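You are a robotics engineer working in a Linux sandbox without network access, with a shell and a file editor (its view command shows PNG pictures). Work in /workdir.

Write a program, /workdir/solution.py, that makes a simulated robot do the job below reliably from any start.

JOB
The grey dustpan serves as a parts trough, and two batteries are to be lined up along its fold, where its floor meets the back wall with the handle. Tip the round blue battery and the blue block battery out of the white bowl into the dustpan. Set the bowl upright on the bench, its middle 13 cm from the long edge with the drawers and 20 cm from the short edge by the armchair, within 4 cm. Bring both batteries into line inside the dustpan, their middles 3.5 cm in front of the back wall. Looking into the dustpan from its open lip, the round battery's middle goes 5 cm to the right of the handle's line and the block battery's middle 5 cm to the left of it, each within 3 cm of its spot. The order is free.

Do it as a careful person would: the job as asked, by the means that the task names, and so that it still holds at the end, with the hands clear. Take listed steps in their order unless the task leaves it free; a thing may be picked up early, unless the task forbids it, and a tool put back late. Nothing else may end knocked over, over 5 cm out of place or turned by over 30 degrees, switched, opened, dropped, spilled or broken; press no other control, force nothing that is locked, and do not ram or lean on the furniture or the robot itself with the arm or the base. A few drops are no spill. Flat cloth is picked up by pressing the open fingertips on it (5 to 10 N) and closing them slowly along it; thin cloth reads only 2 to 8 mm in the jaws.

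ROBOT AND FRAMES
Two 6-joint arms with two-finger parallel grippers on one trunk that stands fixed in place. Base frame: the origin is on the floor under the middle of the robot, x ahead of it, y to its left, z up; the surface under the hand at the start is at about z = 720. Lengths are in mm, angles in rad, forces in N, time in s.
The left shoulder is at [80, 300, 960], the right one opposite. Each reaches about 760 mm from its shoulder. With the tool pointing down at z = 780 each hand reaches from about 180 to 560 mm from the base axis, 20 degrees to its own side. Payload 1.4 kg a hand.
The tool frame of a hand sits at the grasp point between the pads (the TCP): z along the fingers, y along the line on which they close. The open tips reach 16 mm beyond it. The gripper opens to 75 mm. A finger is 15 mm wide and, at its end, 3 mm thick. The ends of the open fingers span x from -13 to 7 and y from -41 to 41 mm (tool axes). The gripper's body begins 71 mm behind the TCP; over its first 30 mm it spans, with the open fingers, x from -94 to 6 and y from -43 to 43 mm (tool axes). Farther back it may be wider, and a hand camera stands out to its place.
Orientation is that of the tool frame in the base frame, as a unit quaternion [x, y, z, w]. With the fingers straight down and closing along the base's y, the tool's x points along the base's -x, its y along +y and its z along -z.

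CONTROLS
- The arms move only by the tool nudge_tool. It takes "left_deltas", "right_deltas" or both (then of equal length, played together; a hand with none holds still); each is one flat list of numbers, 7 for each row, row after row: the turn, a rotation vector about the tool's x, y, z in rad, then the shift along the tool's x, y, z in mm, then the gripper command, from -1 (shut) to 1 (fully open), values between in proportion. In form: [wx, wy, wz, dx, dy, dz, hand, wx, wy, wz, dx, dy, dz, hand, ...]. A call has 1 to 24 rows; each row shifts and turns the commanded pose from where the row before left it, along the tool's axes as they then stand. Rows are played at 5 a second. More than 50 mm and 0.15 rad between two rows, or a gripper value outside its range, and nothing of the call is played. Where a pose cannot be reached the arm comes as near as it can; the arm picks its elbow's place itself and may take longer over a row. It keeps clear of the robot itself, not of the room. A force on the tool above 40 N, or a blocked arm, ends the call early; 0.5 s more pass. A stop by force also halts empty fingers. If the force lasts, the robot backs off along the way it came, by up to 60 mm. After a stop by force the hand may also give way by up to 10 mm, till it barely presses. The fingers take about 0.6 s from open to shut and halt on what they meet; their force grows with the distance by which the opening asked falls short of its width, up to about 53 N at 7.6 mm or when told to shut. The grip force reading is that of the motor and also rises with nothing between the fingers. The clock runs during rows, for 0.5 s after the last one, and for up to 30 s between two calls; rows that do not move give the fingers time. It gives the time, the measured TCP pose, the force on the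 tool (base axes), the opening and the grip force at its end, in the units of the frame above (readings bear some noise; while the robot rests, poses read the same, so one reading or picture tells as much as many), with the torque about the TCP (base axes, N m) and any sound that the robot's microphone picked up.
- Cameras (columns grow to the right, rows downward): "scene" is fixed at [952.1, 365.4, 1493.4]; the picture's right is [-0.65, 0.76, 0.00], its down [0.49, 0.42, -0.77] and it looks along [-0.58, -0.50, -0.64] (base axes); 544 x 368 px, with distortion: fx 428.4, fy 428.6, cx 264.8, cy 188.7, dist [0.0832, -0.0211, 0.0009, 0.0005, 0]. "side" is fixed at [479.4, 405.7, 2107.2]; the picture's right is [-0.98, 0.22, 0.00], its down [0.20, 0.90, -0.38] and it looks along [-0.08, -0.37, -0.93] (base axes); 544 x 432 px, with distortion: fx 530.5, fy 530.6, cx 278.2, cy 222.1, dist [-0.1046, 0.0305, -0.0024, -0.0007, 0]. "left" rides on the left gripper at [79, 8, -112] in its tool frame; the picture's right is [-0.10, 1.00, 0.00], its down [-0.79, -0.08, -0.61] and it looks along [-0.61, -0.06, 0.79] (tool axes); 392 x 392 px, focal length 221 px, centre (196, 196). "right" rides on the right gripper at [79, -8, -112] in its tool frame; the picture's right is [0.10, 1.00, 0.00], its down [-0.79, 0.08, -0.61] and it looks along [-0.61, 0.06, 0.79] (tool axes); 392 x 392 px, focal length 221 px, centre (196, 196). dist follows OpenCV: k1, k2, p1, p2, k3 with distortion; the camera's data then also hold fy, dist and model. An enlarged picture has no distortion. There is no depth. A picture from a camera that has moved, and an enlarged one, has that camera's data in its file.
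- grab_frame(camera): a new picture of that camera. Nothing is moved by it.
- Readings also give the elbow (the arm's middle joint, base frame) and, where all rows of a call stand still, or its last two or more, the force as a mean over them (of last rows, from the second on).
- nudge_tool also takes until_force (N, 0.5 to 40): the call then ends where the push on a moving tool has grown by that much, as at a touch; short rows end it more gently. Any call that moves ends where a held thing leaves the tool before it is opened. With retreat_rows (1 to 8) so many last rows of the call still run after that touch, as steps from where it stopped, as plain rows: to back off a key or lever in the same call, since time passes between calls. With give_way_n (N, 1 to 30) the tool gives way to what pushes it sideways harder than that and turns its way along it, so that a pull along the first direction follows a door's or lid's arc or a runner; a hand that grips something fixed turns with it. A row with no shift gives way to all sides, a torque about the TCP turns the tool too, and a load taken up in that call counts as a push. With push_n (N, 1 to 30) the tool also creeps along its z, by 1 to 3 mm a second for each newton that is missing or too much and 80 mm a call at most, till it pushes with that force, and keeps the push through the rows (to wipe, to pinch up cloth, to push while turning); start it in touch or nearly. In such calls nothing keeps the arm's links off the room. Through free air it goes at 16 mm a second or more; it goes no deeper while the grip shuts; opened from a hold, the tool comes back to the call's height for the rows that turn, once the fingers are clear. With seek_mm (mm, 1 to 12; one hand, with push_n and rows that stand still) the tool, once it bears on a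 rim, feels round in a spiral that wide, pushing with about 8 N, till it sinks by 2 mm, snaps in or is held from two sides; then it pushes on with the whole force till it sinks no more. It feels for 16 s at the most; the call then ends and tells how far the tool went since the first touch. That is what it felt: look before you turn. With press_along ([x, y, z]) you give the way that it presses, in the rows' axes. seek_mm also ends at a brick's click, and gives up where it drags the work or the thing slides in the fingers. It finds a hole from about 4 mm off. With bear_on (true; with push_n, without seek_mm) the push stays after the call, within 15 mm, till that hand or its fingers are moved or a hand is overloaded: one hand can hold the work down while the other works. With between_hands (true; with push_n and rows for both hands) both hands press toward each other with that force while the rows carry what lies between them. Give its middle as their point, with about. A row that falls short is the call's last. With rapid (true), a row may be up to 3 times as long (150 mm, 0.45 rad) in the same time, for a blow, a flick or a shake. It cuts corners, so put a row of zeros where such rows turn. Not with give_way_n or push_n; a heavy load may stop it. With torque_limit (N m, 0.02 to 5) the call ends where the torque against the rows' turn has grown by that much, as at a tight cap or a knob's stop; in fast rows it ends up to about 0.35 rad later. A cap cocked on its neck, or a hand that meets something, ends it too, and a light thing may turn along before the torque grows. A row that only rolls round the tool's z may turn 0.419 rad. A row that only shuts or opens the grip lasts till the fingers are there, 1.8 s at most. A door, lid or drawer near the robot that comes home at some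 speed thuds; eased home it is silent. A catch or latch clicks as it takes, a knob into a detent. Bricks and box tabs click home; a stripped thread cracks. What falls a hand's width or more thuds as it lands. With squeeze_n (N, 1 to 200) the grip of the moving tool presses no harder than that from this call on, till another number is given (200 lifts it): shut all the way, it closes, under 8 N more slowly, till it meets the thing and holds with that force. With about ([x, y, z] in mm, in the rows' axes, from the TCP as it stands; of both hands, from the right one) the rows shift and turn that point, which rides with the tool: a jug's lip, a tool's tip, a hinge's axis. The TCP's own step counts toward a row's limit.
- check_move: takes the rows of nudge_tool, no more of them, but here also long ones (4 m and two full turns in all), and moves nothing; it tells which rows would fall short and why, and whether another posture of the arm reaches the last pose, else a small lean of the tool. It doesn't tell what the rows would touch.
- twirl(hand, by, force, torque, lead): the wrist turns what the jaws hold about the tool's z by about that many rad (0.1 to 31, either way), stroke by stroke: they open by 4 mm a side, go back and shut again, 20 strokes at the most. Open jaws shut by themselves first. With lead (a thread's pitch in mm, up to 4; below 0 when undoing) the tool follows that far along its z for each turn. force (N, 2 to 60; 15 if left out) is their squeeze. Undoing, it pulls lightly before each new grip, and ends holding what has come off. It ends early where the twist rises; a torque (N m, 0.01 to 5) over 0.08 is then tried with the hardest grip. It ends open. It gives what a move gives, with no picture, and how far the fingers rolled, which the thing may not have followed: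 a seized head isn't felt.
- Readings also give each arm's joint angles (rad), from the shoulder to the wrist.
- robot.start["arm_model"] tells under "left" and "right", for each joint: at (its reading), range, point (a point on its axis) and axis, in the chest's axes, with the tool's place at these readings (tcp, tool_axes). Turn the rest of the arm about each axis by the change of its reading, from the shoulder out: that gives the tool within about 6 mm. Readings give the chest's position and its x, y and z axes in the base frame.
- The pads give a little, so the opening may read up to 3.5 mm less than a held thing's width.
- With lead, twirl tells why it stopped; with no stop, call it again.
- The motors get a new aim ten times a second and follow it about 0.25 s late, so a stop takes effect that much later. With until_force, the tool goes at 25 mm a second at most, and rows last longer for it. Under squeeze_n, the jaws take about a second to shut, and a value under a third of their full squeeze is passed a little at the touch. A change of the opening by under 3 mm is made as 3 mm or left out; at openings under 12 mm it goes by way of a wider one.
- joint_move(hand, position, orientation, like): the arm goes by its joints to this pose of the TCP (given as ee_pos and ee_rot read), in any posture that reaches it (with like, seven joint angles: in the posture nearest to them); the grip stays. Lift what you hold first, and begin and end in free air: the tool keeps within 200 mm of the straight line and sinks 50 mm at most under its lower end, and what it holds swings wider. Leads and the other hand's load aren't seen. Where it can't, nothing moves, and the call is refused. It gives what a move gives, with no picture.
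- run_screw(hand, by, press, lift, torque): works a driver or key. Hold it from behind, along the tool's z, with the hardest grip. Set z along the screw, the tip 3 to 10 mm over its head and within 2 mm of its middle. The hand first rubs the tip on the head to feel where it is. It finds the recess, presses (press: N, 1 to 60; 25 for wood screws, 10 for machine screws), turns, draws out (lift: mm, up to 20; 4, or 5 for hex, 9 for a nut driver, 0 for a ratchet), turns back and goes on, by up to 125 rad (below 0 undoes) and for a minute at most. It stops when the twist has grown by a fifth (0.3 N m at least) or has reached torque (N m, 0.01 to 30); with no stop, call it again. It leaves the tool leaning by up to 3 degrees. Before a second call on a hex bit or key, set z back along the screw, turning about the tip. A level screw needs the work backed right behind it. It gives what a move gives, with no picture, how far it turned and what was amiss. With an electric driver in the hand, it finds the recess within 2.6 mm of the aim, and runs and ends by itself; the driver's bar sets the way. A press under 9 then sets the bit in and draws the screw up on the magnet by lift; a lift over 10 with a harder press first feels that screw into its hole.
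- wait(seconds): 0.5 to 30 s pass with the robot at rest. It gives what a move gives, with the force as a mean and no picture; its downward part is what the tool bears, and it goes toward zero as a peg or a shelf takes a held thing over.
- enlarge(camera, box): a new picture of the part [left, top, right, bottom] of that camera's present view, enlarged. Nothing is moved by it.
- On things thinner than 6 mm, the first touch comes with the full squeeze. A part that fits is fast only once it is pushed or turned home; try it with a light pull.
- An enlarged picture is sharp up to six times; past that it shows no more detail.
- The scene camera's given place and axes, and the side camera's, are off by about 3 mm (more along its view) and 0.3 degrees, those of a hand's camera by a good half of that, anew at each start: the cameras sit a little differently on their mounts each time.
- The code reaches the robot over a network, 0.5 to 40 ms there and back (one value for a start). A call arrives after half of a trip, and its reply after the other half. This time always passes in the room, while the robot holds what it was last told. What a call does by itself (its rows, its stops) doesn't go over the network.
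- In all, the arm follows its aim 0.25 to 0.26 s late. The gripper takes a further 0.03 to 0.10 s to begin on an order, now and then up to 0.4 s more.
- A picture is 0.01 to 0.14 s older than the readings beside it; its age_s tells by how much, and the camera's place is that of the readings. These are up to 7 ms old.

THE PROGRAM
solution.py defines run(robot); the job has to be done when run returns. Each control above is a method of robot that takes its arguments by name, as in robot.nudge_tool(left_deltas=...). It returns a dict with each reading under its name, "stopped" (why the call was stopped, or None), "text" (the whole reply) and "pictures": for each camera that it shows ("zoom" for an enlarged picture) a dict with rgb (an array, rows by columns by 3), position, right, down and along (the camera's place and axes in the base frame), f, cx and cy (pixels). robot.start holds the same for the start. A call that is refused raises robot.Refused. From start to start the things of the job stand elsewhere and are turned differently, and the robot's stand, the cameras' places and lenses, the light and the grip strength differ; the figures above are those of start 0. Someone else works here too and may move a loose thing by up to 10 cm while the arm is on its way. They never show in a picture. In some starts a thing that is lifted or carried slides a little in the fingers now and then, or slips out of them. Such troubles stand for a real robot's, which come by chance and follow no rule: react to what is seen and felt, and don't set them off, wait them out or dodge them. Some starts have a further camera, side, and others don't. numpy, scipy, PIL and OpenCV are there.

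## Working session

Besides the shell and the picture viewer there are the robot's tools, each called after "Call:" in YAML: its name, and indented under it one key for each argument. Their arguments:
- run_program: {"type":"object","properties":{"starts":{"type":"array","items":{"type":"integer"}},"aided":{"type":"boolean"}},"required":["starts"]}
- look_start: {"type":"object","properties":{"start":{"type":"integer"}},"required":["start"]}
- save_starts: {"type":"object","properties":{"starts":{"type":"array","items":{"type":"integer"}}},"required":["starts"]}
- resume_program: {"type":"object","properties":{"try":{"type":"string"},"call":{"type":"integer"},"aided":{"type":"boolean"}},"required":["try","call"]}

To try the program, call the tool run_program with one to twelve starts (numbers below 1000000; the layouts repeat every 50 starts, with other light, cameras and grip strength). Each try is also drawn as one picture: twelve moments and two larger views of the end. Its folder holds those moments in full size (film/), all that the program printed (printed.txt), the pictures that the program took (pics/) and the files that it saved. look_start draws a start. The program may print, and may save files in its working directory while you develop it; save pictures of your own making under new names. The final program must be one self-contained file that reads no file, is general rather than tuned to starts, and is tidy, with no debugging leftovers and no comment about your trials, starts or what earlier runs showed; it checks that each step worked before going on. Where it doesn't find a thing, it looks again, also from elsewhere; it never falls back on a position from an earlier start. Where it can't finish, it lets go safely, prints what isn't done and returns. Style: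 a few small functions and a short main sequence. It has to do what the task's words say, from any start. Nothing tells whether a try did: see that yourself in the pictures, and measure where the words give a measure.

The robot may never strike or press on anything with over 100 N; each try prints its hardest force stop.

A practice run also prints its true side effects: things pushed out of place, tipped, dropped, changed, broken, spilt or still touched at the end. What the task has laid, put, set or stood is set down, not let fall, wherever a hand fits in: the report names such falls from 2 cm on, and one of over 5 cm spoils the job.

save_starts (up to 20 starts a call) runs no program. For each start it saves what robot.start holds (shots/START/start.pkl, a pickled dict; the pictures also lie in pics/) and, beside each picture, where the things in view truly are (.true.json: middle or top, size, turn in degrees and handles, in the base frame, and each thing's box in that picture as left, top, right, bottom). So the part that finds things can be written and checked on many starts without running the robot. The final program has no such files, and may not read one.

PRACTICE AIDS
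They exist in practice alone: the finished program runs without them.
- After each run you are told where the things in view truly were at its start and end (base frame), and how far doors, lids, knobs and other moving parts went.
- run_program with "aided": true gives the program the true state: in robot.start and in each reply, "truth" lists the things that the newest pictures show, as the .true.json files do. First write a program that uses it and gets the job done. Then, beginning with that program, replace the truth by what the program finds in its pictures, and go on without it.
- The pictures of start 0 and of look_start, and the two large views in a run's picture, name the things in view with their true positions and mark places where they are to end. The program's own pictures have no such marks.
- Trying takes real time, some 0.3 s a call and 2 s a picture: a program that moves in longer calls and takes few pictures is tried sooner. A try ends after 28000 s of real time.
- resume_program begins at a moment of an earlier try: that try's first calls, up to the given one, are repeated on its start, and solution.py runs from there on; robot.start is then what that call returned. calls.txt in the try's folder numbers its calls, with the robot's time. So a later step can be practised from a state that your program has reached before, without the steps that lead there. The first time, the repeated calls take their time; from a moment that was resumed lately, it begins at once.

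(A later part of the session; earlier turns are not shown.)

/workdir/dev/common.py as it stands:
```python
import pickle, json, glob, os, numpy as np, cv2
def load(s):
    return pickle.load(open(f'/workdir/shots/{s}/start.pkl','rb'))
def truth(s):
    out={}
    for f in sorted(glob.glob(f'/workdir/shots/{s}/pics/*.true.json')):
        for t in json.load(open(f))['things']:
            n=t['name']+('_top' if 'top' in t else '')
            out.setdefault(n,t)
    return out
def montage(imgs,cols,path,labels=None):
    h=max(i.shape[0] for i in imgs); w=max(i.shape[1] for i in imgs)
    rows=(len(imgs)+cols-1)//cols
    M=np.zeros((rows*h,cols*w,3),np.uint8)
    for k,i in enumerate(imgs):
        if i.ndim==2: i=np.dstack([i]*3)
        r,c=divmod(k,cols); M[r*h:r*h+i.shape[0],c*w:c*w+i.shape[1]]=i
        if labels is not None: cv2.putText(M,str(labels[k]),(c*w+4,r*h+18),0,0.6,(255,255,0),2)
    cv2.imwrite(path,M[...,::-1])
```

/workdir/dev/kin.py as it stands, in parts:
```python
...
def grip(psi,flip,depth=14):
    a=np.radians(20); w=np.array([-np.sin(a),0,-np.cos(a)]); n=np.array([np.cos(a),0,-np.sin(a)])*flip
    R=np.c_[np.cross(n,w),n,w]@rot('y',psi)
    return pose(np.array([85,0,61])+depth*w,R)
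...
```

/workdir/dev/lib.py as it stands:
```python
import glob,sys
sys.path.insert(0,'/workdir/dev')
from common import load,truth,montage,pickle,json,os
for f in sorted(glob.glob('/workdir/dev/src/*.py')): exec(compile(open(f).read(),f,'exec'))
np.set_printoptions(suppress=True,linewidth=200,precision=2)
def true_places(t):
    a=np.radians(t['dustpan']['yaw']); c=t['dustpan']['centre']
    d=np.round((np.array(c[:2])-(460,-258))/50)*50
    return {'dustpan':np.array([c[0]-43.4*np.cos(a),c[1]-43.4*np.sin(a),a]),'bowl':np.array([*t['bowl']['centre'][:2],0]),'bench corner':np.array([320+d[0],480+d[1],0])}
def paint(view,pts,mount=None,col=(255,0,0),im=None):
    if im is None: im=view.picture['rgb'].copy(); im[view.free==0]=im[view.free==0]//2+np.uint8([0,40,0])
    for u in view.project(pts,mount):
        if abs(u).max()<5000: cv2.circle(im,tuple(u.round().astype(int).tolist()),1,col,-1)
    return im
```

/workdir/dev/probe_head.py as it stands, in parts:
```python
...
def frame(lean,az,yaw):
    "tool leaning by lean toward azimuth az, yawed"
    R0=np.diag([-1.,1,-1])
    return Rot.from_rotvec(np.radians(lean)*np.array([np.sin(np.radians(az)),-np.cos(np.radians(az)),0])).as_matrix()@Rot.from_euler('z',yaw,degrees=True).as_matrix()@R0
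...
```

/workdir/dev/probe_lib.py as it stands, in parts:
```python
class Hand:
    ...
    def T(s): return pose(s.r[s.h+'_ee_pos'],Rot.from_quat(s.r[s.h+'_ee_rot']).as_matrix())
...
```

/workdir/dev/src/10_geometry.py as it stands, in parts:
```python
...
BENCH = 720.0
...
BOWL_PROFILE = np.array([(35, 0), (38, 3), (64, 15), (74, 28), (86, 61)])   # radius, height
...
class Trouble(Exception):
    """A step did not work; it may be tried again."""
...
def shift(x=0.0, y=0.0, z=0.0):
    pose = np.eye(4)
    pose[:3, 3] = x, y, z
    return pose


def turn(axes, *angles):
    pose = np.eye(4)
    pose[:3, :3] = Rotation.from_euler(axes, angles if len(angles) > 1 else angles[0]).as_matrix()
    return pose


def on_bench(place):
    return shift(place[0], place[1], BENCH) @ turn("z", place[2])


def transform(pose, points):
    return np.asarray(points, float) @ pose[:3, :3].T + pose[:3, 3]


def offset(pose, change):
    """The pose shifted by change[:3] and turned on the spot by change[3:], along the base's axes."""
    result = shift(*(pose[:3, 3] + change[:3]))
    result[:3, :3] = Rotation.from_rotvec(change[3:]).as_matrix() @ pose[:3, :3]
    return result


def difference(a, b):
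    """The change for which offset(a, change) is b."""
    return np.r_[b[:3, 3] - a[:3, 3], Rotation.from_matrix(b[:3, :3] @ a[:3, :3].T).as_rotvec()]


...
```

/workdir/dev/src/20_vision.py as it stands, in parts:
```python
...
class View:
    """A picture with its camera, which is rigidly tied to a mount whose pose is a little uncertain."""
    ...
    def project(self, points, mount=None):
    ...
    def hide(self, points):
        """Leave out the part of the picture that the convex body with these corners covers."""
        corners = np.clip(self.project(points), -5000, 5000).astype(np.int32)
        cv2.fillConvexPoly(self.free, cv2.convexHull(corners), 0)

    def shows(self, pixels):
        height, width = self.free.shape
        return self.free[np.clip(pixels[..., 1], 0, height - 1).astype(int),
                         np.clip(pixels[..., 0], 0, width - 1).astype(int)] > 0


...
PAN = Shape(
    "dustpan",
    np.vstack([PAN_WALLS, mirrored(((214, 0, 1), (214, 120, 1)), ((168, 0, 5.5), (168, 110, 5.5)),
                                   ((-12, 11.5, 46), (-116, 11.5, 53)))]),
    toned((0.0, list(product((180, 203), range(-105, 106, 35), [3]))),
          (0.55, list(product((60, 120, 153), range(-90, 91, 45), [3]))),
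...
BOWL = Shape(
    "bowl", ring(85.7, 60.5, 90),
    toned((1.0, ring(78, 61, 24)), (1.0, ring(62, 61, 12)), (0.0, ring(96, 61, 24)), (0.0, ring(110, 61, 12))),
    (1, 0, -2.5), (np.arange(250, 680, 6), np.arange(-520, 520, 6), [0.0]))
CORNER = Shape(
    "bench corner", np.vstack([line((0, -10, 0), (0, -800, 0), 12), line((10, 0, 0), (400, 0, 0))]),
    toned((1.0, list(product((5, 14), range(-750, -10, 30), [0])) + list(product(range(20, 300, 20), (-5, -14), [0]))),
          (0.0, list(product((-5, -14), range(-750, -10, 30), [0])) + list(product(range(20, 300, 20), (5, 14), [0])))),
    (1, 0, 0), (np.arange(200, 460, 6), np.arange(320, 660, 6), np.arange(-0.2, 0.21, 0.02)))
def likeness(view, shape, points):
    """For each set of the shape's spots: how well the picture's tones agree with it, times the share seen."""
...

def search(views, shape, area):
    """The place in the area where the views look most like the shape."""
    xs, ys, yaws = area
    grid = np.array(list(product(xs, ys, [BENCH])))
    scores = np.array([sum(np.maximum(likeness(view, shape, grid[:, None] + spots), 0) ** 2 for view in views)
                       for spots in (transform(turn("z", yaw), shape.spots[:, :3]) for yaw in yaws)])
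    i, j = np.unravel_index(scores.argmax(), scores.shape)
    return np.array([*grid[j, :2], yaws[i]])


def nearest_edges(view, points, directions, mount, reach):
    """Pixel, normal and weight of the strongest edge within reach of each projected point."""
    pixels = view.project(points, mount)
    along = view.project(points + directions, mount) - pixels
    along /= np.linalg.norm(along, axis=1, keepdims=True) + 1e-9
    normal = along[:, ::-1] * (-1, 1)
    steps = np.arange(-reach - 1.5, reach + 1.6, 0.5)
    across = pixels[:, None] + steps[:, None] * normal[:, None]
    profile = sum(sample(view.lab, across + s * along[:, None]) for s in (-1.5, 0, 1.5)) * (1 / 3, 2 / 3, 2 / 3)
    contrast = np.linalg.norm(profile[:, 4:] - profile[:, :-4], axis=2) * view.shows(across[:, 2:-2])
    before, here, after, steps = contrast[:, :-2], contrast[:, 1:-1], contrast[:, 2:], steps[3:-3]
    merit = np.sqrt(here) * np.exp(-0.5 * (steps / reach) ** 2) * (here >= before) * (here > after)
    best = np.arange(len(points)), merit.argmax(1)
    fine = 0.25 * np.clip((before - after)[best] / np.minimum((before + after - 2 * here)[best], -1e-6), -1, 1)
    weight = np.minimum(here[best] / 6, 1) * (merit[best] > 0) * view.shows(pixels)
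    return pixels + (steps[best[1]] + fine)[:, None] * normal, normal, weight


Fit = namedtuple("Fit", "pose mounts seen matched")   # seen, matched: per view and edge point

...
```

View /workdir/dev/a.png

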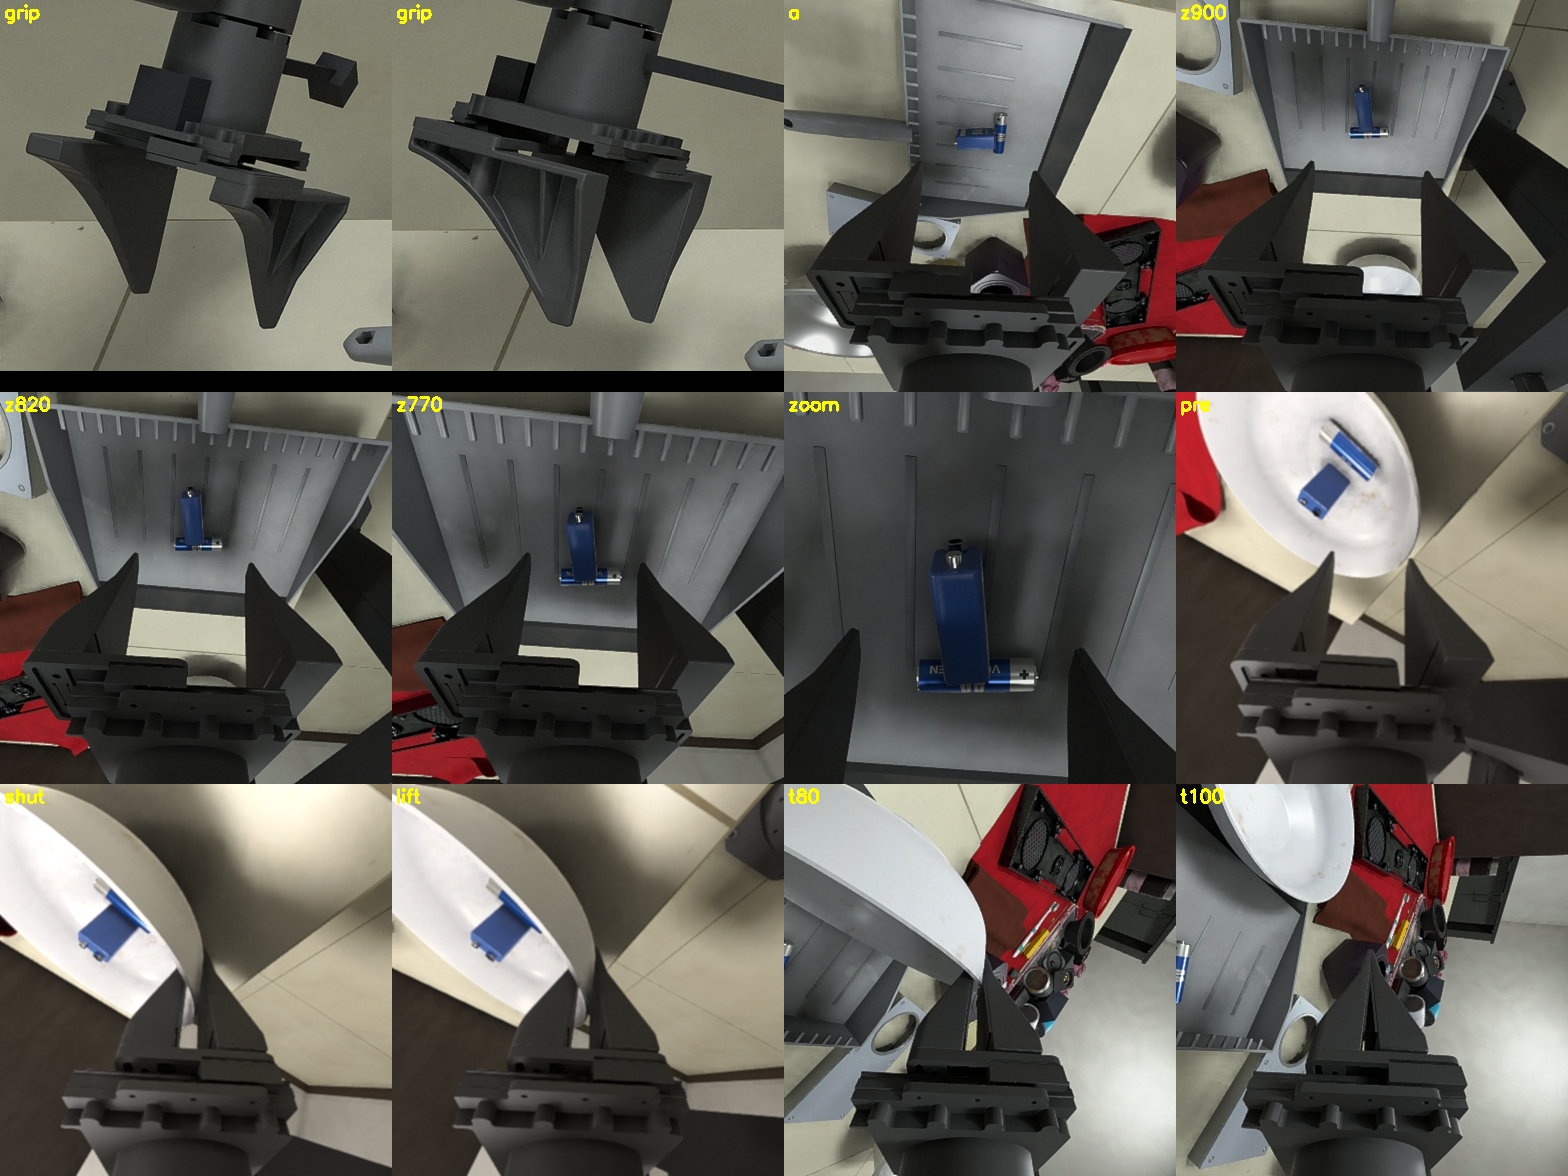

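```bash
cd /workdir/dev; python3 - <<'E'
s=open('src/20_vision.py').read()
a=s.index("def search("); b=s.index("def nearest_edges")
s=s[:a]+'''def search(view, shape, area):
    """The pose in the area at which the view looks most like the shape."""
    xs, ys, yaws = area
    grid = np.array(list(product(xs, ys, [BENCH])))
    scores = np.array([likeness(view, shape, grid[:, None] + transform(turn("z", yaw), shape.spots[:, :3]))
                       for yaw in yaws])
    i, j = np.unravel_index(scores.argmax(), scores.shape)
    return on_bench((*grid[j, :2], yaws[i]))


'''+s[b:]
a=s.index("Fit = namedtuple")
s=s[:a]+'''Fit = namedtuple("Fit", "pose mount seen quality")


def fit(view, shape, start, doubt=ON_BENCH_DOUBT):
    """Move the shape and the view's mount, within their doubts, until its edges meet those in the picture."""
    doubts, state = np.r_[doubt, view.doubt], np.zeros(12)

    def unpack(x):
        return offset(start, (x * doubts)[:6]), offset(view.mount, (x * doubts)[6:])

    def misses(x):
        pose, mount = unpack(x)
        return ((view.project(transform(pose, shape.edges[:, :3]), mount) - pixels) * normals).sum(1)

    for reach in (12, 10, 8, 6, 4, 3, 2, 2):
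        pose, mount = unpack(state)
        pixels, normals, weights = nearest_edges(
            view, transform(pose, shape.edges[:, :3]), shape.edges[:, 3:] @ pose[:3, :3].T, mount, reach)
        for _ in range(4):
            miss = misses(state)
            slopes = np.array([(misses(state + 1e-4 * e) - miss) * 1e4 for e in np.eye(12)])
            trusted = slopes * 0.2 * weights / (miss ** 2 + (0.25 * reach) ** 2)
            state -= np.linalg.solve(trusted @ slopes.T + np.eye(12), trusted @ miss + state)
    pose, mount = unpack(state)
    seen = view.shows(view.project(transform(pose, shape.edges[:, :3]), mount))
    matched = seen & (np.abs(misses(state)) < 1.2) & (weights > 0.4)
    return Fit(pose, mount, seen, matched.sum() / (seen.sum() + 5))
'''
s=s.replace('''        corners = np.clip(self.project(points), -5000, 5000).astype(np.int32)
        cv2.fillConvexPoly(self.free, cv2.convexHull(corners), 0)
''','''        points = points[(points - self.eye[:3, 3]) @ self.eye[:3, 2] > 15]
        if len(points):
            cv2.fillConvexPoly(self.free, cv2.convexHull(self.project(points).round().astype(np.int32)), 0)
''')
open('src/20_vision.py','w').write(s)
s=open('src/10_geometry.py').read()
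s=s.replace('''DOWN = ''','''ON_BENCH_DOUBT = (30, 30, 0.1, 0.001, 0.001, 0.1)         # shifts and turns that a fit may make
DOWN = ''')
s+='''

def between(a, b, mm, rad):
    """Evenly spaced poses after a up to b, no farther apart than given."""
    change = difference(a, b)
    count = int(max(np.linalg.norm(change[:3]) / mm, np.linalg.norm(change[3:]) / rad)) + 1
    return [offset(a, change * (i + 1) / count) for i in range(count)]


def corners(xs, ys, zs):
    return np.array(list(product(xs, ys, zs)), float)
'''
open('src/10_geometry.py','w').write(s)
E
cat > t5.py <<'E'
from lib import *
inv=np.linalg.inv
def margin(side,T):
    w=T[:3,3]-T[:3,:3]@[44,0,166.4]-[60,300 if side=='left' else -300,960]
    az=np.arctan2(w[1],w[0]); A=turn('z',-az)[:3,:3]@T[:3,:3]
    sd=np.arcsin(np.clip(A[1,2],-1,1)); pitch=np.arctan2(A[0,2],A[2,2])%(2*np.pi); roll=np.arctan2(A[1,0],A[1,1])
    d=np.array([np.hypot(w[0],w[1])-20-73.9*np.sin(pitch),w[2]-73.9*np.cos(pitch)])
    c=(d@d-264**2-252.2**2)/(2*264*252.2)
    bend=np.arccos(np.clip(c,-1,1))
    q2=np.arctan2(d[0],d[1])-np.arctan2(252.2*np.sin(bend),264+252.2*np.cos(bend)); q3=bend+.24
    m=[(516-np.linalg.norm(d))/100,3.05-q3,1.536-abs(pitch-q2-q3),1.536-abs(sd),2.06-abs(roll)]
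    return min(m),int(np.argmin(m))
def rim_grip(flip,slant,depth=24):
    # tool in the bowl frame
    return shift(85,0,61)@turn('y',np.radians(20))@shift(z=-depth)@turn('z',flip*np.pi/2)@DOWN@turn('y',slant)
import kin
for f in (1,-1): print(np.abs(rim_grip(f,-.4)-kin.grip(-.4,f,24)).max(), np.abs(rim_grip(-f,-.4)-kin.grip(-.4,f,24)).max())
def pour(pan,tilt,off,u=100,skew=0):
    R=turn('y',-tilt); low=min(transform(R,[-r,0,z])[2] for r,z in BOWL_PROFILE); lip=transform(R,[-86,0,61])
    return pan@shift(u)@turn('z',skew)@shift(-lip[0],0,18-low)@R@turn('z',off)
for x,y,yaw in [(410,-351,90),(410,-251,90),(510,-351,90),(510,-251,90),(560,-200,90),(380,-420,90),(410,-265,-90),(510,-165,-90),(510,-265,-90)]:
    pan=on_bench((x,y,np.radians(yaw))); f=1 if yaw>0 else -1
    print(x,y,yaw)
    for sl in (-25,-35):
        G=kin.grip(np.radians(sl),f,24)
        for off in (-10,-25):
            print('  sl',sl,'off',off,*['%5.2f/%d'%margin('right',pour(pan,np.radians(t),f*np.radians(off))@G) for t in (0,20,35,50,65,80,95,105,115)])
E
python3 t5.py
```

```text
1.8793852415718169 2.2204460492503128e-16
1.8793852415718169 2.2204460492503128e-16
410 -351 90
  sl -25 off -10  0.79/2  1.02/2  1.13/1  1.01/1  0.91/3  0.58/3  0.29/3  0.11/3 -0.80/2
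  sl -25 off -25  0.53/2  0.79/2  0.94/2  1.04/2  0.94/3  0.63/3  0.36/3  0.21/3 -0.46/2
  sl -35 off -10  0.86/3  1.12/1  0.96/1  0.83/1  0.75/1  0.69/3  0.37/3  0.18/3  0.03/3
  sl -35 off -25  0.71/2  0.97/2  1.12/2  1.07/1  0.99/1  0.74/3  0.44/3  0.26/3  0.09/3
410 -251 90
  sl -25 off -10  0.24/0  0.78/0  1.05/2  1.17/1  0.98/1  0.75/3  0.44/3  0.26/3 -0.18/2
  sl -25 off -25 -0.08/0  0.45/0  0.82/2  1.04/2  1.04/3  0.74/3  0.43/3  0.24/3  0.06/3
  sl -35 off -10  0.49/0  1.00/2  1.19/4  1.01/1  0.82/1  0.69/1  0.60/1  0.43/3 -0.09/2
  sl -35 off -25  0.08/0  0.63/0  0.96/2  1.03/4  1.03/4  0.90/3  0.59/3  0.40/3  0.23/3
510 -351 90
  sl -25 off -10  0.22/0  0.57/0  0.82/0  1.01/0  0.90/3  0.60/3  0.31/3  0.13/3 -0.93/4
  sl -25 off -25 -0.17/0  0.17/0  0.40/0  0.58/0  0.68/0  0.64/3  0.36/3  0.19/3 -0.69/2
  sl -35 off -10  0.57/0  0.92/0  1.18/0  1.30/1  1.01/3  0.71/3  0.42/3  0.25/3  0.13/3
  sl -35 off -25  0.10/0  0.46/0  0.71/0  0.91/0  1.04/0  0.76/3  0.47/3  0.28/3  0.11/3
510 -251 90
  sl -25 off -10 -0.43/0  0.05/0  0.42/0  0.77/0  1.02/3  0.73/3  0.45/3  0.28/3  0.18/2
  sl -25 off -25 -0.79/0 -0.33/0  0.02/0  0.35/0  0.63/0  0.72/3  0.43/3  0.25/3  0.09/3
  sl -35 off -10 -0.12/0  0.35/0  0.73/0  1.10/0  1.16/3  0.88/3  0.61/3  0.46/3  0.23/2
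  sl -35 off -25 -0.57/0 -0.10/0  0.27/0  0.63/0  0.93/0  0.88/3  0.59/3  0.41/3  0.26/3
560 -200 90
  sl -25 off -10 -1.14/0 -0.65/0 -0.26/0  0.13/0  0.48/0  0.77/0  0.53/3  0.39/3  0.26/4
  sl -25 off -25 -1.50/0 -1.02/0 -0.65/0 -0.28/0  0.04/0  0.30/0  0.49/3  0.32/3  0.19/3
  sl -35 off -10 -0.84/0 -0.35/0  0.04/0  0.44/0  0.81/0  0.95/3  0.71/3  0.57/3  0.33/4
  sl -35 off -25 -1.29/0 -0.80/0 -0.41/0 -0.02/0  0.33/0  0.62/0  0.66/3  0.50/3  0.37/3
380 -420 90
  sl -25 off -10  0.99/3  0.99/1  0.89/1  0.85/1  0.81/3  0.52/3  0.30/3 -0.12/2 -0.74/2
  sl -25 off -25  0.81/2  0.96/2  1.02/2  1.03/2  0.88/3  0.61/3  0.34/2 -0.13/2 -0.67/2
  sl -35 off -10  0.88/3  0.82/1  0.72/1  0.67/1  0.68/1  0.56/3  0.28/3  0.14/3 -0.49/2
  sl -35 off -25  0.85/3  1.04/1  0.94/1  0.89/1  0.89/1  0.67/3  0.41/3  0.28/3 -0.21/2
410 -265 -90
  sl -25 off -10  0.73/2  0.99/2  1.15/2  1.02/1  0.93/3  0.61/3  0.30/3  0.11/3 -0.89/2
  sl -25 off -25  0.47/2  0.76/2  0.92/2  1.04/2  0.95/3  0.65/3  0.36/3  0.20/3 -0.35/2
  sl -35 off -10  0.86/3  1.15/3  1.00/1  0.85/1  0.75/1  0.71/1  0.40/3  0.22/3  0.07/3
  sl -35 off -25  0.65/2  0.93/2  1.10/2  1.09/1  0.99/1  0.77/3  0.46/3  0.27/3  0.09/3
510 -165 -90
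  sl -25 off -10  0.67/0  0.89/0  0.98/2  0.99/2  0.82/3  0.53/3  0.27/3 -0.41/2 -1.33/2
  sl -25 off -25  0.25/0  0.47/0  0.57/0  0.61/0  0.55/0  0.35/0 -0.15/2 -0.47/2 -1.02/2
  sl -35 off -10  0.94/3  1.23/2  1.27/2  1.20/3  0.89/3  0.59/3  0.31/3  0.14/3 -0.02/3
  sl -35 off -25  0.58/0  0.80/0  0.92/0  0.98/0  0.95/0  0.68/3  0.41/3  0.25/3 -0.39/2
510 -265 -90
  sl -25 off -10  0.13/0  0.50/0  0.77/0  0.99/0  0.92/3  0.62/3  0.32/3  0.14/3 -0.11/4
  sl -25 off -25 -0.26/0  0.10/0  0.35/0  0.55/0  0.68/0  0.65/3  0.37/3  0.19/3 -0.49/2
  sl -35 off -10  0.47/0  0.84/0  1.12/0  1.32/1  1.03/3  0.73/3  0.45/3  0.28/3  0.17/3
  sl -35 off -25  0.00/0  0.38/0  0.65/0  0.88/0  1.04/0  0.77/3  0.48/3  0.30/3  0.12/3
```

```bash
cd /workdir/dev; python3 - <<'E'
s=open('src/20_vision.py').read()
s=s.replace('Fit = namedtuple("Fit", "pose mount seen quality")','Fit = namedtuple("Fit", "pose mount matched likeness spread")   # spread: the doubt left in x and y')
a=s.index("            state -= np.linalg.solve(trusted")
s=s[:a]+'''            certainty = trusted @ slopes.T + np.eye(12)
            state -= np.linalg.solve(certainty, trusted @ miss + state)
    pose, mount = unpack(state)
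    seen = view.shows(view.project(transform(pose, shape.edges[:, :3]), mount))
    matched = seen & (np.abs(misses(state)) < 1.2) & (weights > 0.4)
    spots = transform(view.mount @ np.linalg.inv(mount) @ pose, shape.spots[:, :3])
    return Fit(pose, mount, matched.sum() / (seen.sum() + 5), likeness(view, shape, spots[None])[0],
               (np.sqrt(np.diag(np.linalg.inv(certainty))) * doubts)[:2].max())
'''
open('src/20_vision.py','w').write(s)
E
cat > src/30_arms.py <<'E'


# ---------------------------------------------------------------- arms

SHOULDERS = {"left": np.array([60, 300, 960]), "right": np.array([60, -300, 960])}
WRIST = np.array([-44, 0, -166.4])                        # in the tool's frame
FINGER = np.array([(16, -6, 3), (0, -15, 7), (-29, -40, 15), (-71, -94, 27)])   # z, least x, thickness


def reach_margin(side, poses):
    """The least room that a joint has left with the tool at each pose; below zero it is out of reach."""
    axes = poses[..., :3, :3]
    x, y, z = np.moveaxis(poses[..., :3, 3] + axes @ WRIST - SHOULDERS[side], -1, 0)
    cos, sin = (x / np.hypot(x, y))[..., None], (y / np.hypot(x, y))[..., None]
    ahead, aside = cos * axes[..., 0, :] + sin * axes[..., 1, :], cos * axes[..., 1, :] - sin * axes[..., 0, :]
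    pitch = np.arctan2(ahead[..., 2], axes[..., 2, 2]) % (2 * np.pi)
    out, up = np.hypot(x, y) - 20 - 74 * np.sin(pitch), z - 74 * np.cos(pitch)
    span = np.hypot(out, up)
    bend = 2 * np.arccos(np.minimum(span / 516, 1))
    forearm = np.arctan2(out, up) + 0.51 * bend + 0.24
    return np.min([(516 - span) / 100, 2.8 - bend, 1.536 - abs(pitch - forearm),
                   1.536 - abs(np.arcsin(aside[..., 2])), 2.06 - abs(np.arctan2(aside[..., 0], aside[..., 1]))], axis=0)


def finger_points(opening, side):
    """Points on the outline of one finger (side is 1 or -1), in the tool's frame."""
    return np.array([(x, side * (opening / 2 + y), z) for z in np.r_[16:-30:-4, -50, -71]
                     for x in np.linspace(np.interp(-z, -FINGER[:, 0], FINGER[:, 1]), 7, 7)
                     for y in (0, np.interp(-z, -FINGER[:, 0], FINGER[:, 2]))])


class Hand:
    """One arm. Its pose is the reading as corrected by its camera; its commands make up for the arm's sag."""

    def __init__(self, station, side):
        self.station, self.side = station, side
        self.drift, self.twist = np.eye(4), np.eye(4)
        self.command, self.grip = self.read_pose, 1.0

    def read(self, name):
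        return self.station.reading[f"{self.side}_{name}"]

    @property
    def read_pose(self):
        pose = shift(*self.read("ee_pos"))
        pose[:3, :3] = Rotation.from_quat(self.read("ee_rot")).as_matrix()
        return pose

    @property
    def pose(self):
        return self.drift @ self.read_pose @ self.twist

    def correct(self, true_pose):
        self.drift[:3, 3] = (true_pose - self.read_pose)[:3, 3]
        self.twist[:3, :3] = self.read_pose[:3, :3].T @ true_pose[:3, :3]

    def bodies(self):
        """Convex bodies that cover the hand and the arm."""
        pad, elbow = corners((-3, 3), (-3, 3), (-3, 3)), np.array(self.read("elbow"))
        fingers = [(finger_points(self.read("width"), side)[:, None] + pad).reshape(-1, 3) for side in (1, -1)]
        parts = [corners((-98, 8), (-75, 75), (-68, -118)), corners((-85, 15), (-45, 45), (-118, -270))]
        links = (SHOULDERS[self.side], elbow), (elbow, transform(self.pose, WRIST + (0, 0, -74)))
        return ([transform(self.pose, part) for part in fingers + parts]
                + [np.vstack([a + 13 * pad, b + 13 * pad]) for a, b in links])

    def play(self, rows):
        for first in range(0, len(rows), 24):
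            deltas = {f"{self.side}_deltas": np.ravel(rows[first:first + 24]).tolist()}
            reply = self.station.reading = self.station.robot.nudge_tool(**deltas)
            if reply["stopped"] or "out of reach" in reply["text"]:
                self.command = self.read_pose
                raise Trouble(reply["stopped"] or f"the {self.side} arm does not reach")

    def glide(self, path, pace=1.0):
        """Follow the poses once, aiming beyond them by as much as the hand now trails its command."""
        lag, rows = difference(self.pose, self.command), []
        for pose in path:
            for aim in between(self.command, offset(pose, lag), 30 * pace, 0.12 * pace):
                step = difference(np.eye(4), np.linalg.inv(self.command) @ aim)
                rows.append([*step[3:], *step[:3], self.grip])
                self.command = aim
        self.play(rows + [[0] * 6 + [self.grip]])

    def move(self, *path, pace=1.0, within=8.0):
        """Follow the poses and settle on the last one."""
        self.glide(path, pace)
        for _ in range(3):
            miss = np.linalg.norm(difference(self.pose, path[-1]) * (1, 1, 1, 100, 100, 100))
            if miss < within:
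                return
            if miss > 45:
                raise Trouble(f"the {self.side} hand is held back")
            self.glide(path[-1:], pace / 2)

    def set_opening(self, opening):
        self.grip = float(np.clip(opening / 37.5 - 1, -1, 1))
        self.play([[0] * 6 + [self.grip]] * 2)
E
cat > t6.py <<'E'
from lib import *
import time
class St: pass
t0=time.time()
ims=[];R=[]
for s in range(40):
    d=load(s); T=true_places(truth(s)); st=St(); st.reading=d; H={k:Hand(st,k) for k in('left','right')}
    for cam in('scene','side','left','right'):
        v=View(d['pictures'][cam],H[cam].pose,(4,.04)) if cam in H else View(d['pictures'][cam])
        for h in H.values():
            for b in h.bodies(): v.hide(b)
        im=None
        for sh in(PAN,BOWL,CORNER):
            f=fit(v,sh,search(v,sh,sh.area))
            e=difference(on_bench(T[sh.name]),f.pose)
            R.append((s,cam,sh.name,e[0],e[1],np.degrees(e[5])*(sh is not BOWL),f.matched,f.likeness,f.spread))
            im=paint(v,transform(f.pose,sh.edges[:,:3]),f.mount,im=im,col=(255,0,0) if f.matched>.6 else (255,255,0))
        if s in(0,8,17,33): ims.append(im[:392,:450])
montage(ims,4,'a.png'); pickle.dump(R,open('t6.pkl','wb'))
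print(time.time()-t0)
E
python3 t6.py
```

```text
332.59218192100525
```

View /workdir/dev/a.png

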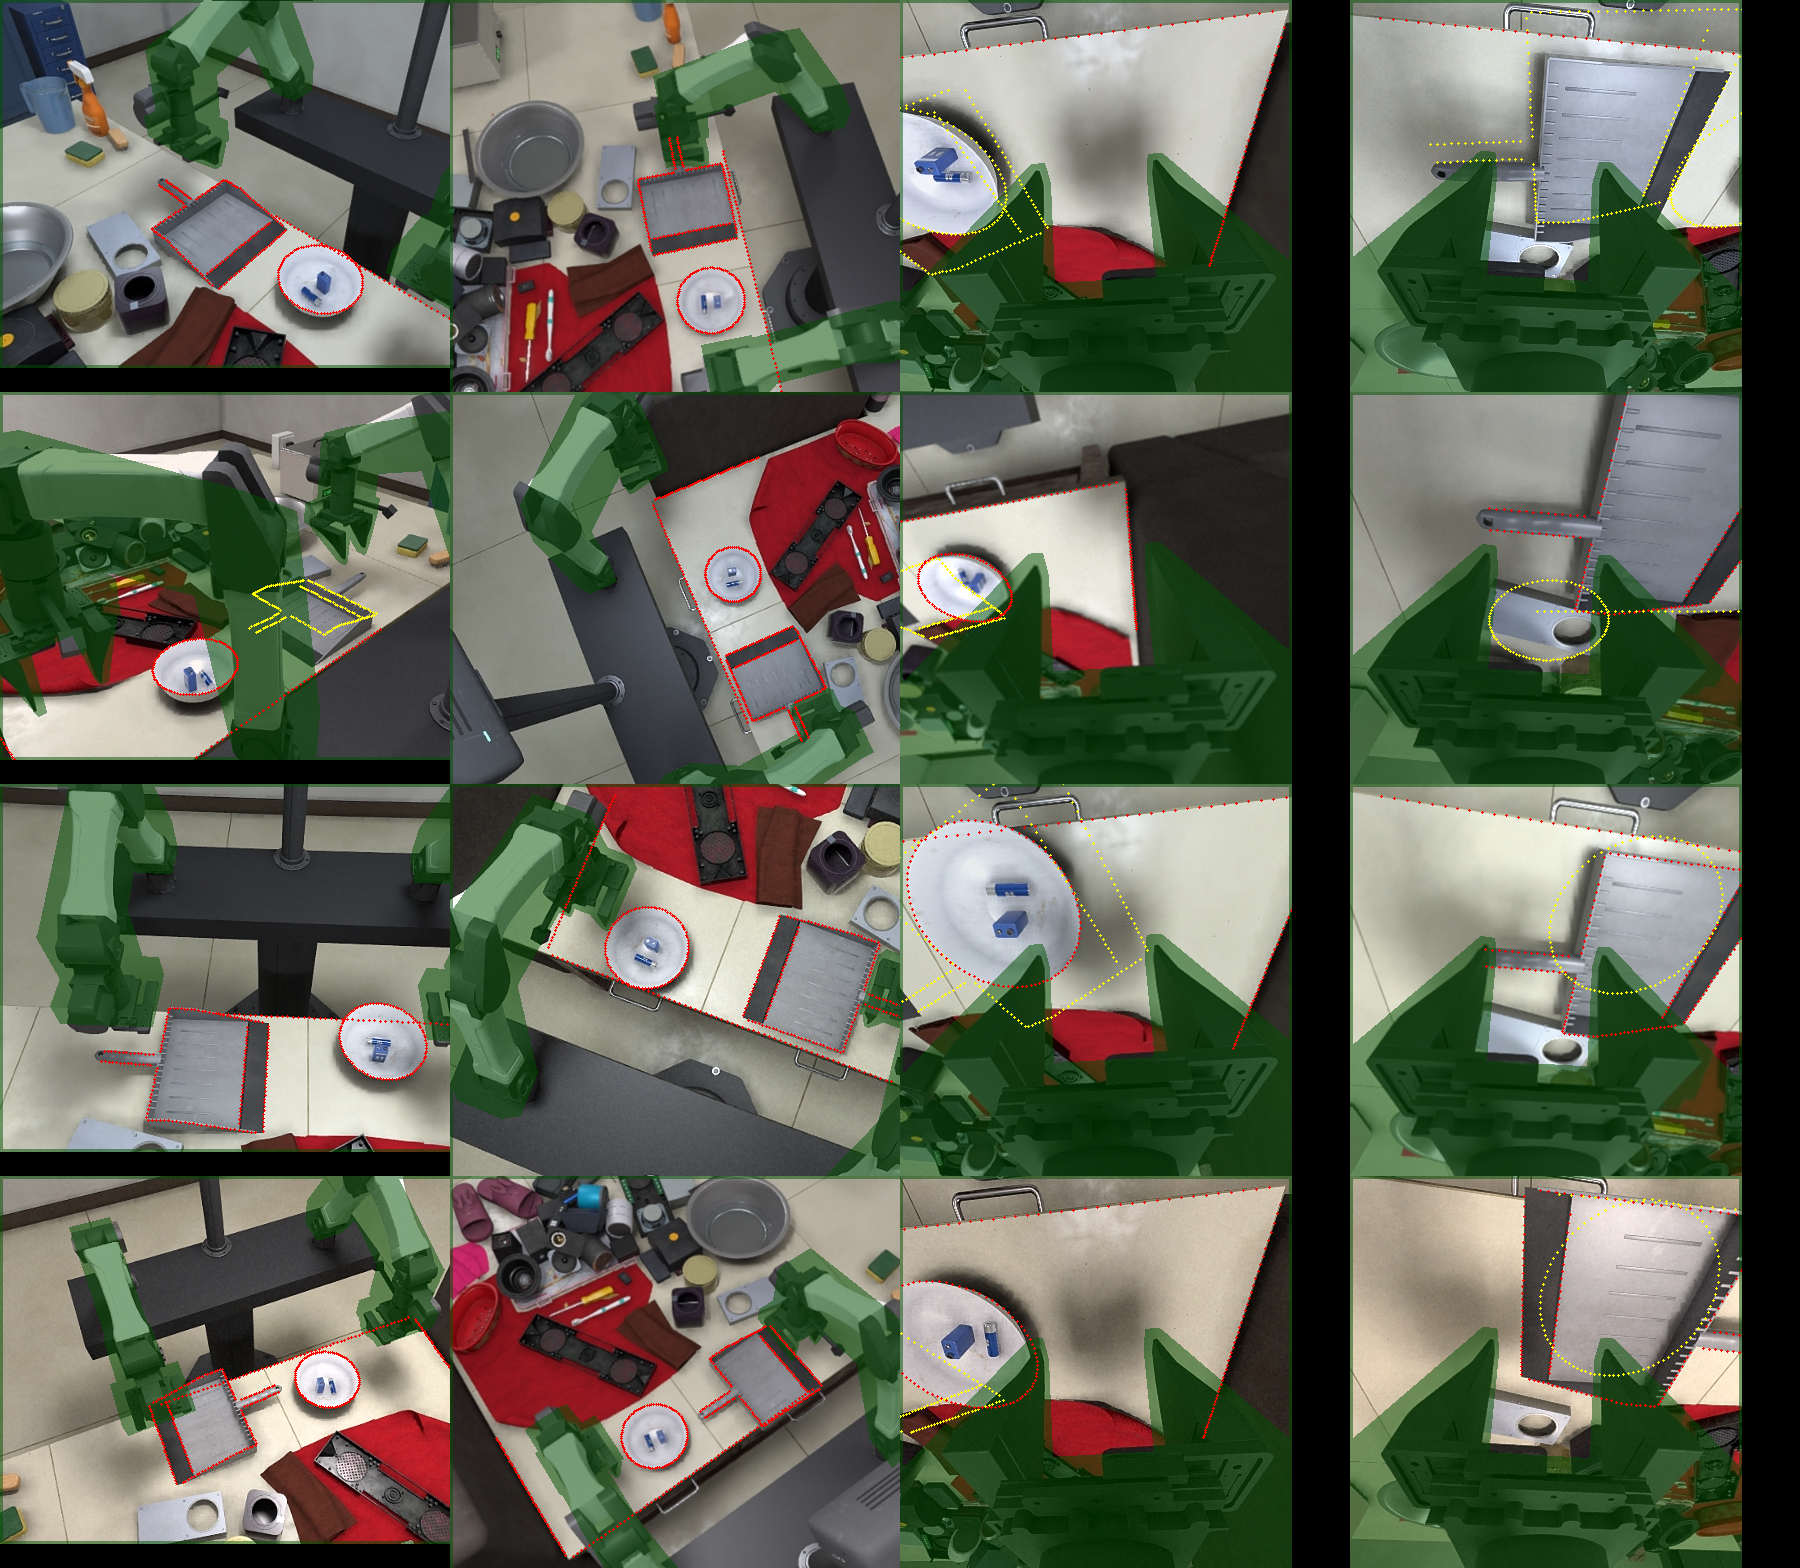

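```bash
cd /workdir/dev; python3 - <<'E'
import pickle,numpy as np
R=pickle.load(open('t6.pkl','rb'))
for name in('dustpan','bowl','bench corner'):
    print(name)
    for cam in('scene','side','left','right'):
        r=[x for x in R if x[2]==name and x[1]==cam and not(name[1]=='e' and x[0] in(7,9,32,33,34,37))]
        ok=[x for x in r if x[6]>.6 and x[7]>.4 and x[8]<20]
        e=np.array([np.hypot(x[3],x[4]) for x in ok])
        print('  ',cam,len(ok),'/',len(r),'err',np.percentile(e,[50,90,100]).round() if len(e) else '', 'spread',np.percentile([x[8] for x in ok],[0,50,100]).round(1) if ok else '')
        for x in ok:
            if np.hypot(x[3],x[4])>25 or abs(x[5])>5: print('       bad',x[0],np.round(x[3:],2))
E
```

```text
dustpan
   scene 39 / 40 err [ 5.  8. 11.] spread [5.1 6.  7.9]
   side 40 / 40 err [ 2.  7. 12.] spread [6.2 6.8 8.2]
   left 14 / 40 err [ 34. 158. 191.] spread [10.  19.5 19.9]
       bad 2 [-37.51 -18.47  -3.09   0.92   0.66  19.72]
       bad 3 [-3.178e+01 -1.142e+01 -3.000e-02  9.000e-01  5.800e-01  1.956e+01]
       bad 4 [-19.94 -16.11  -3.48   0.92   0.65  19.87]
       bad 12 [-130.61  139.67  -57.15    0.63    0.42   16.29]
       bad 21 [77.32 -6.22  1.1   0.73  0.57 18.23]
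       bad 22 [95.87 11.48  4.16  0.72  0.49 18.88]
       bad 29 [-30.05  -6.87  -0.34   0.91   0.67  19.46]
       bad 31 [-36.28 -18.54   3.04   0.9    0.55  19.52]
       bad 38 [-3.223e+01 -9.010e+00  3.000e-02  9.000e-01  6.700e-01  1.945e+01]
       bad 39 [ -1.78 184.37 177.51   0.63   0.42  10.79]
   right 35 / 40 err [10. 28. 46.] spread [ 4.1  8.1 10.3]
       bad 19 [-45.77   1.51   2.73   0.63   0.64   4.36]
       bad 20 [-28.97  -0.4   -1.6    0.8    0.59   5.01]
       bad 23 [-28.09   4.44   2.5    0.78   0.57   5.03]
       bad 25 [-25.58 -19.01   0.1    0.74   0.68   8.38]
       bad 39 [-26.7   -1.22  -2.41   0.63   0.7    4.51]
bowl
   scene 40 / 40 err [ 6. 10. 15.] spread [5.6 6.1 7.5]
   side 39 / 40 err [3. 6. 7.] spread [6.3 6.6 8. ]
   left 34 / 40 err [10. 23. 68.] spread [ 5.7  9.3 13.4]
       bad 7 [-60.04  32.14   0.     0.69   0.6   13.44]
       bad 8 [ 3.08 30.71  0.    0.66  0.54 10.97]
       bad 9 [-9.23 27.92  0.    0.84  0.55  9.95]
   right 22 / 40 err [13. 22. 42.] spread [ 8.6 10.5 11.1]
       bad 6 [-34.25 -24.02   0.     0.76   0.56  10.57]
       bad 36 [ -3.92 -27.65   0.     0.9    0.62   9.75]
bench corner
   scene 17 / 34 err [ 14.  65. 197.] spread [ 7.4  8.6 14.2]
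       bad 4 [-4.65 26.81 -0.24  0.93  0.68  8.62]
       bad 16 [  -6.63 -122.04   -0.64    0.65    0.4     7.75]
       bad 23 [-7.330e+00 -1.968e+02  1.200e-01  8.100e-01  5.700e-01  8.320e+00]
   side 30 / 34 err [ 12.  60. 175.] spread [ 6.6  8.7 10.5]
       bad 0 [ 4.440e+00 -5.746e+01 -5.000e-02  7.600e-01  4.900e-01  8.250e+00]
       bad 5 [ -1.22 -39.13   0.09   0.76   0.72   8.5 ]
       bad 17 [ 1.1700e+00 -1.1549e+02  5.0000e-02  7.7000e-01  6.8000e-01  7.8500e+00]
       bad 21 [  0.5  -85.58   0.12   0.79   0.47   7.13]
       bad 27 [ 4.1800e+00 -1.7488e+02 -9.0000e-02  9.0000e-01  5.9000e-01  6.6100e+00]
   left 33 / 34 err [12. 23. 33.] spread [10.7 13.  18.2]
       bad 14 [13.02 25.93 -2.33  0.92  0.66 13.54]
       bad 20 [-23.45  -4.57   6.19   0.91   0.72  13.12]
       bad 29 [-0.82 32.83 -1.93  0.93  0.81 14.28]
       bad 38 [-3.4  25.66 -1.6   0.93  0.77 14.1 ]
   right 0 / 34 err  spread 
```

```bash
cd /workdir/dev; cat >> src/20_vision.py <<'E'


def find(view, shape, area):
    """The best fit of the shape within the area, or None if the view does not show it."""
    start, best = search(view, shape, area), None
    for x, y in product((0, -18, 18), repeat=2):
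        found = fit(view, shape, shift(x, y) @ start)
        if found.matched > (best.matched if best else 0.65) and found.likeness > 0.45 and found.spread < 20:
            best = found
        if found.matched > 0.88:
            break
    return best
E
cat > t7.py <<'E'
from lib import *
import time
class St: pass
t0=time.time()
ims=[];lab=[]
for s in range(40):
    d=load(s); T=true_places(truth(s)); st=St(); st.reading=d; H={k:Hand(st,k) for k in('left','right')}
    cam='right'; sh=PAN
    v=View(d['pictures'][cam],H[cam].pose,(4,.04))
    for h in H.values():
        for b in h.bodies(): v.hide(b)
    p=T['dustpan']
    f=find(v,sh,(p[0]+np.arange(-120,121,10),p[1]+np.arange(-120,121,10),p[2]+np.arange(-.4,.41,.08)))
    if f is None: print(s,None); ims.append(paint(v,transform(on_bench(p),sh.edges[:,:3]))); lab.append(s); continue
    e=difference(on_bench(p),f.pose); m=difference(v.mount,f.mount)
    print(s,e[:2].round(),np.degrees(e[5]).round(1),'mount',m[:3].round(),np.degrees(m[3:]).round(1),np.round(f[2:],2))
    if np.hypot(*e[:2])>20: ims.append(paint(v,transform(f.pose,sh.edges[:,:3]),f.mount)); lab.append(s)
montage(ims[:8],4,'a.png',lab)
print(time.time()-t0)
E
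python3 t7.py
```

```text
0 [2. 2.] 3.6 mount [-0. -0. -0.] [ 2.5 -1.6  0.1] [0.67 0.64 4.67]
1 [-8. -1.] -1.6 mount [-0. -0.  4.] [ 2.1 -2.2 -0.9] [0.92 0.79 8.43]
2 [-11. -13.] -4.6 mount [-0.  0.  5.] [-0.3 -1.3 -1. ] [0.89 0.81 8.92]
3 [-13.  -2.] -4.6 mount [0. 0. 2.] [0.  0.8 0.1] [0.9  0.85 7.49]
4 [-16.   1.] -3.1 mount [-0. -0.  1.] [ 0.5  0.2 -0.3] [0.93 0.8  8.54]
5 None
6 [10.  5.] 3.0 mount [-0. -0.  4.] [ 1.8 -2.9 -1.2] [0.92 0.82 9.62]
7 [-2.  2.] 1.9 mount [ 0. -0. -4.] [ 0.2 -0.6  0.4] [0.9  0.62 4.58]
8 [-2.  1.] 0.7 mount [-0.  0. -2.] [-2.3 -0.4 -0. ] [0.94 0.49 4.54]
9 [ 5. -1.] 2.7 mount [-0.  0. -1.] [-0.8 -1.4  1.2] [0.91 0.58 8.42]
10 [ -9. -13.] -3.0 mount [-0.  0.  2.] [ 1.  -0.9 -0.2] [0.88 0.81 8.75]
11 [ 6. 12.] 2.3 mount [-0.  0.  4.] [-1.7  0.7 -0.3] [0.9  0.83 9.26]
12 [-4.  1.] -1.4 mount [ 0. -0.  2.] [-0.8  2.3  0.6] [ 0.93  0.78 10.27]
13 [ 3. 21.] 3.6 mount [0. 0. 2.] [-3.1  1.8  0.5] [0.93 0.74 8.01]
14 [-4.  7.] -0.9 mount [-0.  0.  5.] [ 0.1 -0.1 -0.6] [0.88 0.8  7.17]
15 [7. 5.] 2.5 mount [-0. -0.  4.] [ 1.1 -3.2 -0.9] [0.9  0.86 8.67]
16 [-1.  3.] 1.0 mount [-0.  0. -0.] [0.4 1.8 0.8] [0.92 0.63 5.65]
17 [ 2. -1.] -0.6 mount [ 0.  0. -2.] [-0.9  3.   0.1] [0.9  0.68 4.59]
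18 [-6. -3.] -2.8 mount [ 0. -0.  1.] [ 0.6  2.  -0.3] [0.94 0.77 7.21]
19 [1. 2.] 2.7 mount [-0. -0.  1.] [ 0.7 -3.3 -0.5] [0.88 0.71 4.68]
20 [-29.  -0.] -1.6 mount [-0.  0.  2.] [-0.6  1.4  0.3] [0.8  0.59 5.01]
21 [5. 3.] 1.5 mount [-0. -0.  3.] [ 0.7 -0.6 -1.3] [0.89 0.8  9.09]
22 [-1. 11.] 0.3 mount [0. 0. 2.] [1.8 1.9 0.2] [0.88 0.81 8.04]
23 [-29.   4.] 1.9 mount [-0. -0.  3.] [0.8 1.4 0.3] [0.82 0.59 5.  ]
24 [3. 1.] -0.4 mount [-0. -0. -1.] [-0.1 -0.2 -0.7] [0.93 0.51 4.61]
25 [ 5. -2.] 0.9 mount [-0. -0.  3.] [ 0.4 -2.2 -0.6] [0.88 0.81 9.09]
26 [-41.  -2.] -4.6 mount [-0.  0. -3.] [3.4 2.1 0.1] [0.67 0.46 4.88]
27 [-0.  2.] -0.3 mount [-0. -0.  3.] [ 1.3 -0.8  0. ] [0.9  0.74 4.09]
28 [-5.  4.] -1.5 mount [-0.  0.  3.] [ 1.5 -0.5 -0.5] [0.88 0.81 7.5 ]
29 [ -3. -20.] -1.9 mount [-0. -0.  2.] [ 2.4 -1.5 -0.8] [0.85 0.81 8.83]
30 [10.  4.] 2.3 mount [ 0. -0.  3.] [ 0.4 -0.8 -0.7] [0.87 0.82 9.4 ]
31 [ 3. 11.] 0.7 mount [0. 0. 3.] [-1.1  1.9  0.2] [0.93 0.81 9.01]
32 [ 3. -1.] -0.6 mount [0. 0. 4.] [-1.   0.2 -0. ] [0.93 0.71 8.5 ]
33 [ 9. -1.] -1.3 mount [-0.  0.  6.] [-0.7 -3.4  0.2] [0.92 0.73 7.7 ]
34 None
35 None
36 [ 0. -7.] -0.2 mount [-0.  0.  3.] [ 2.6 -1.1 -0.8] [0.88 0.83 8.38]
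37 [4. 1.] 2.0 mount [-0.  0. -2.] [-2.8 -0.5  1.5] [0.91 0.61 8.14]
38 [-6.  3.] -1.9 mount [0. 0. 3.] [-2.2  1.6  0. ] [0.91 0.82 9.19]
39 [-0. -3.] -2.7 mount [-0.  0. -4.] [ 2.7 -1.1 -0.3] [0.88 0.71 4.59]
9.122538328170776
```

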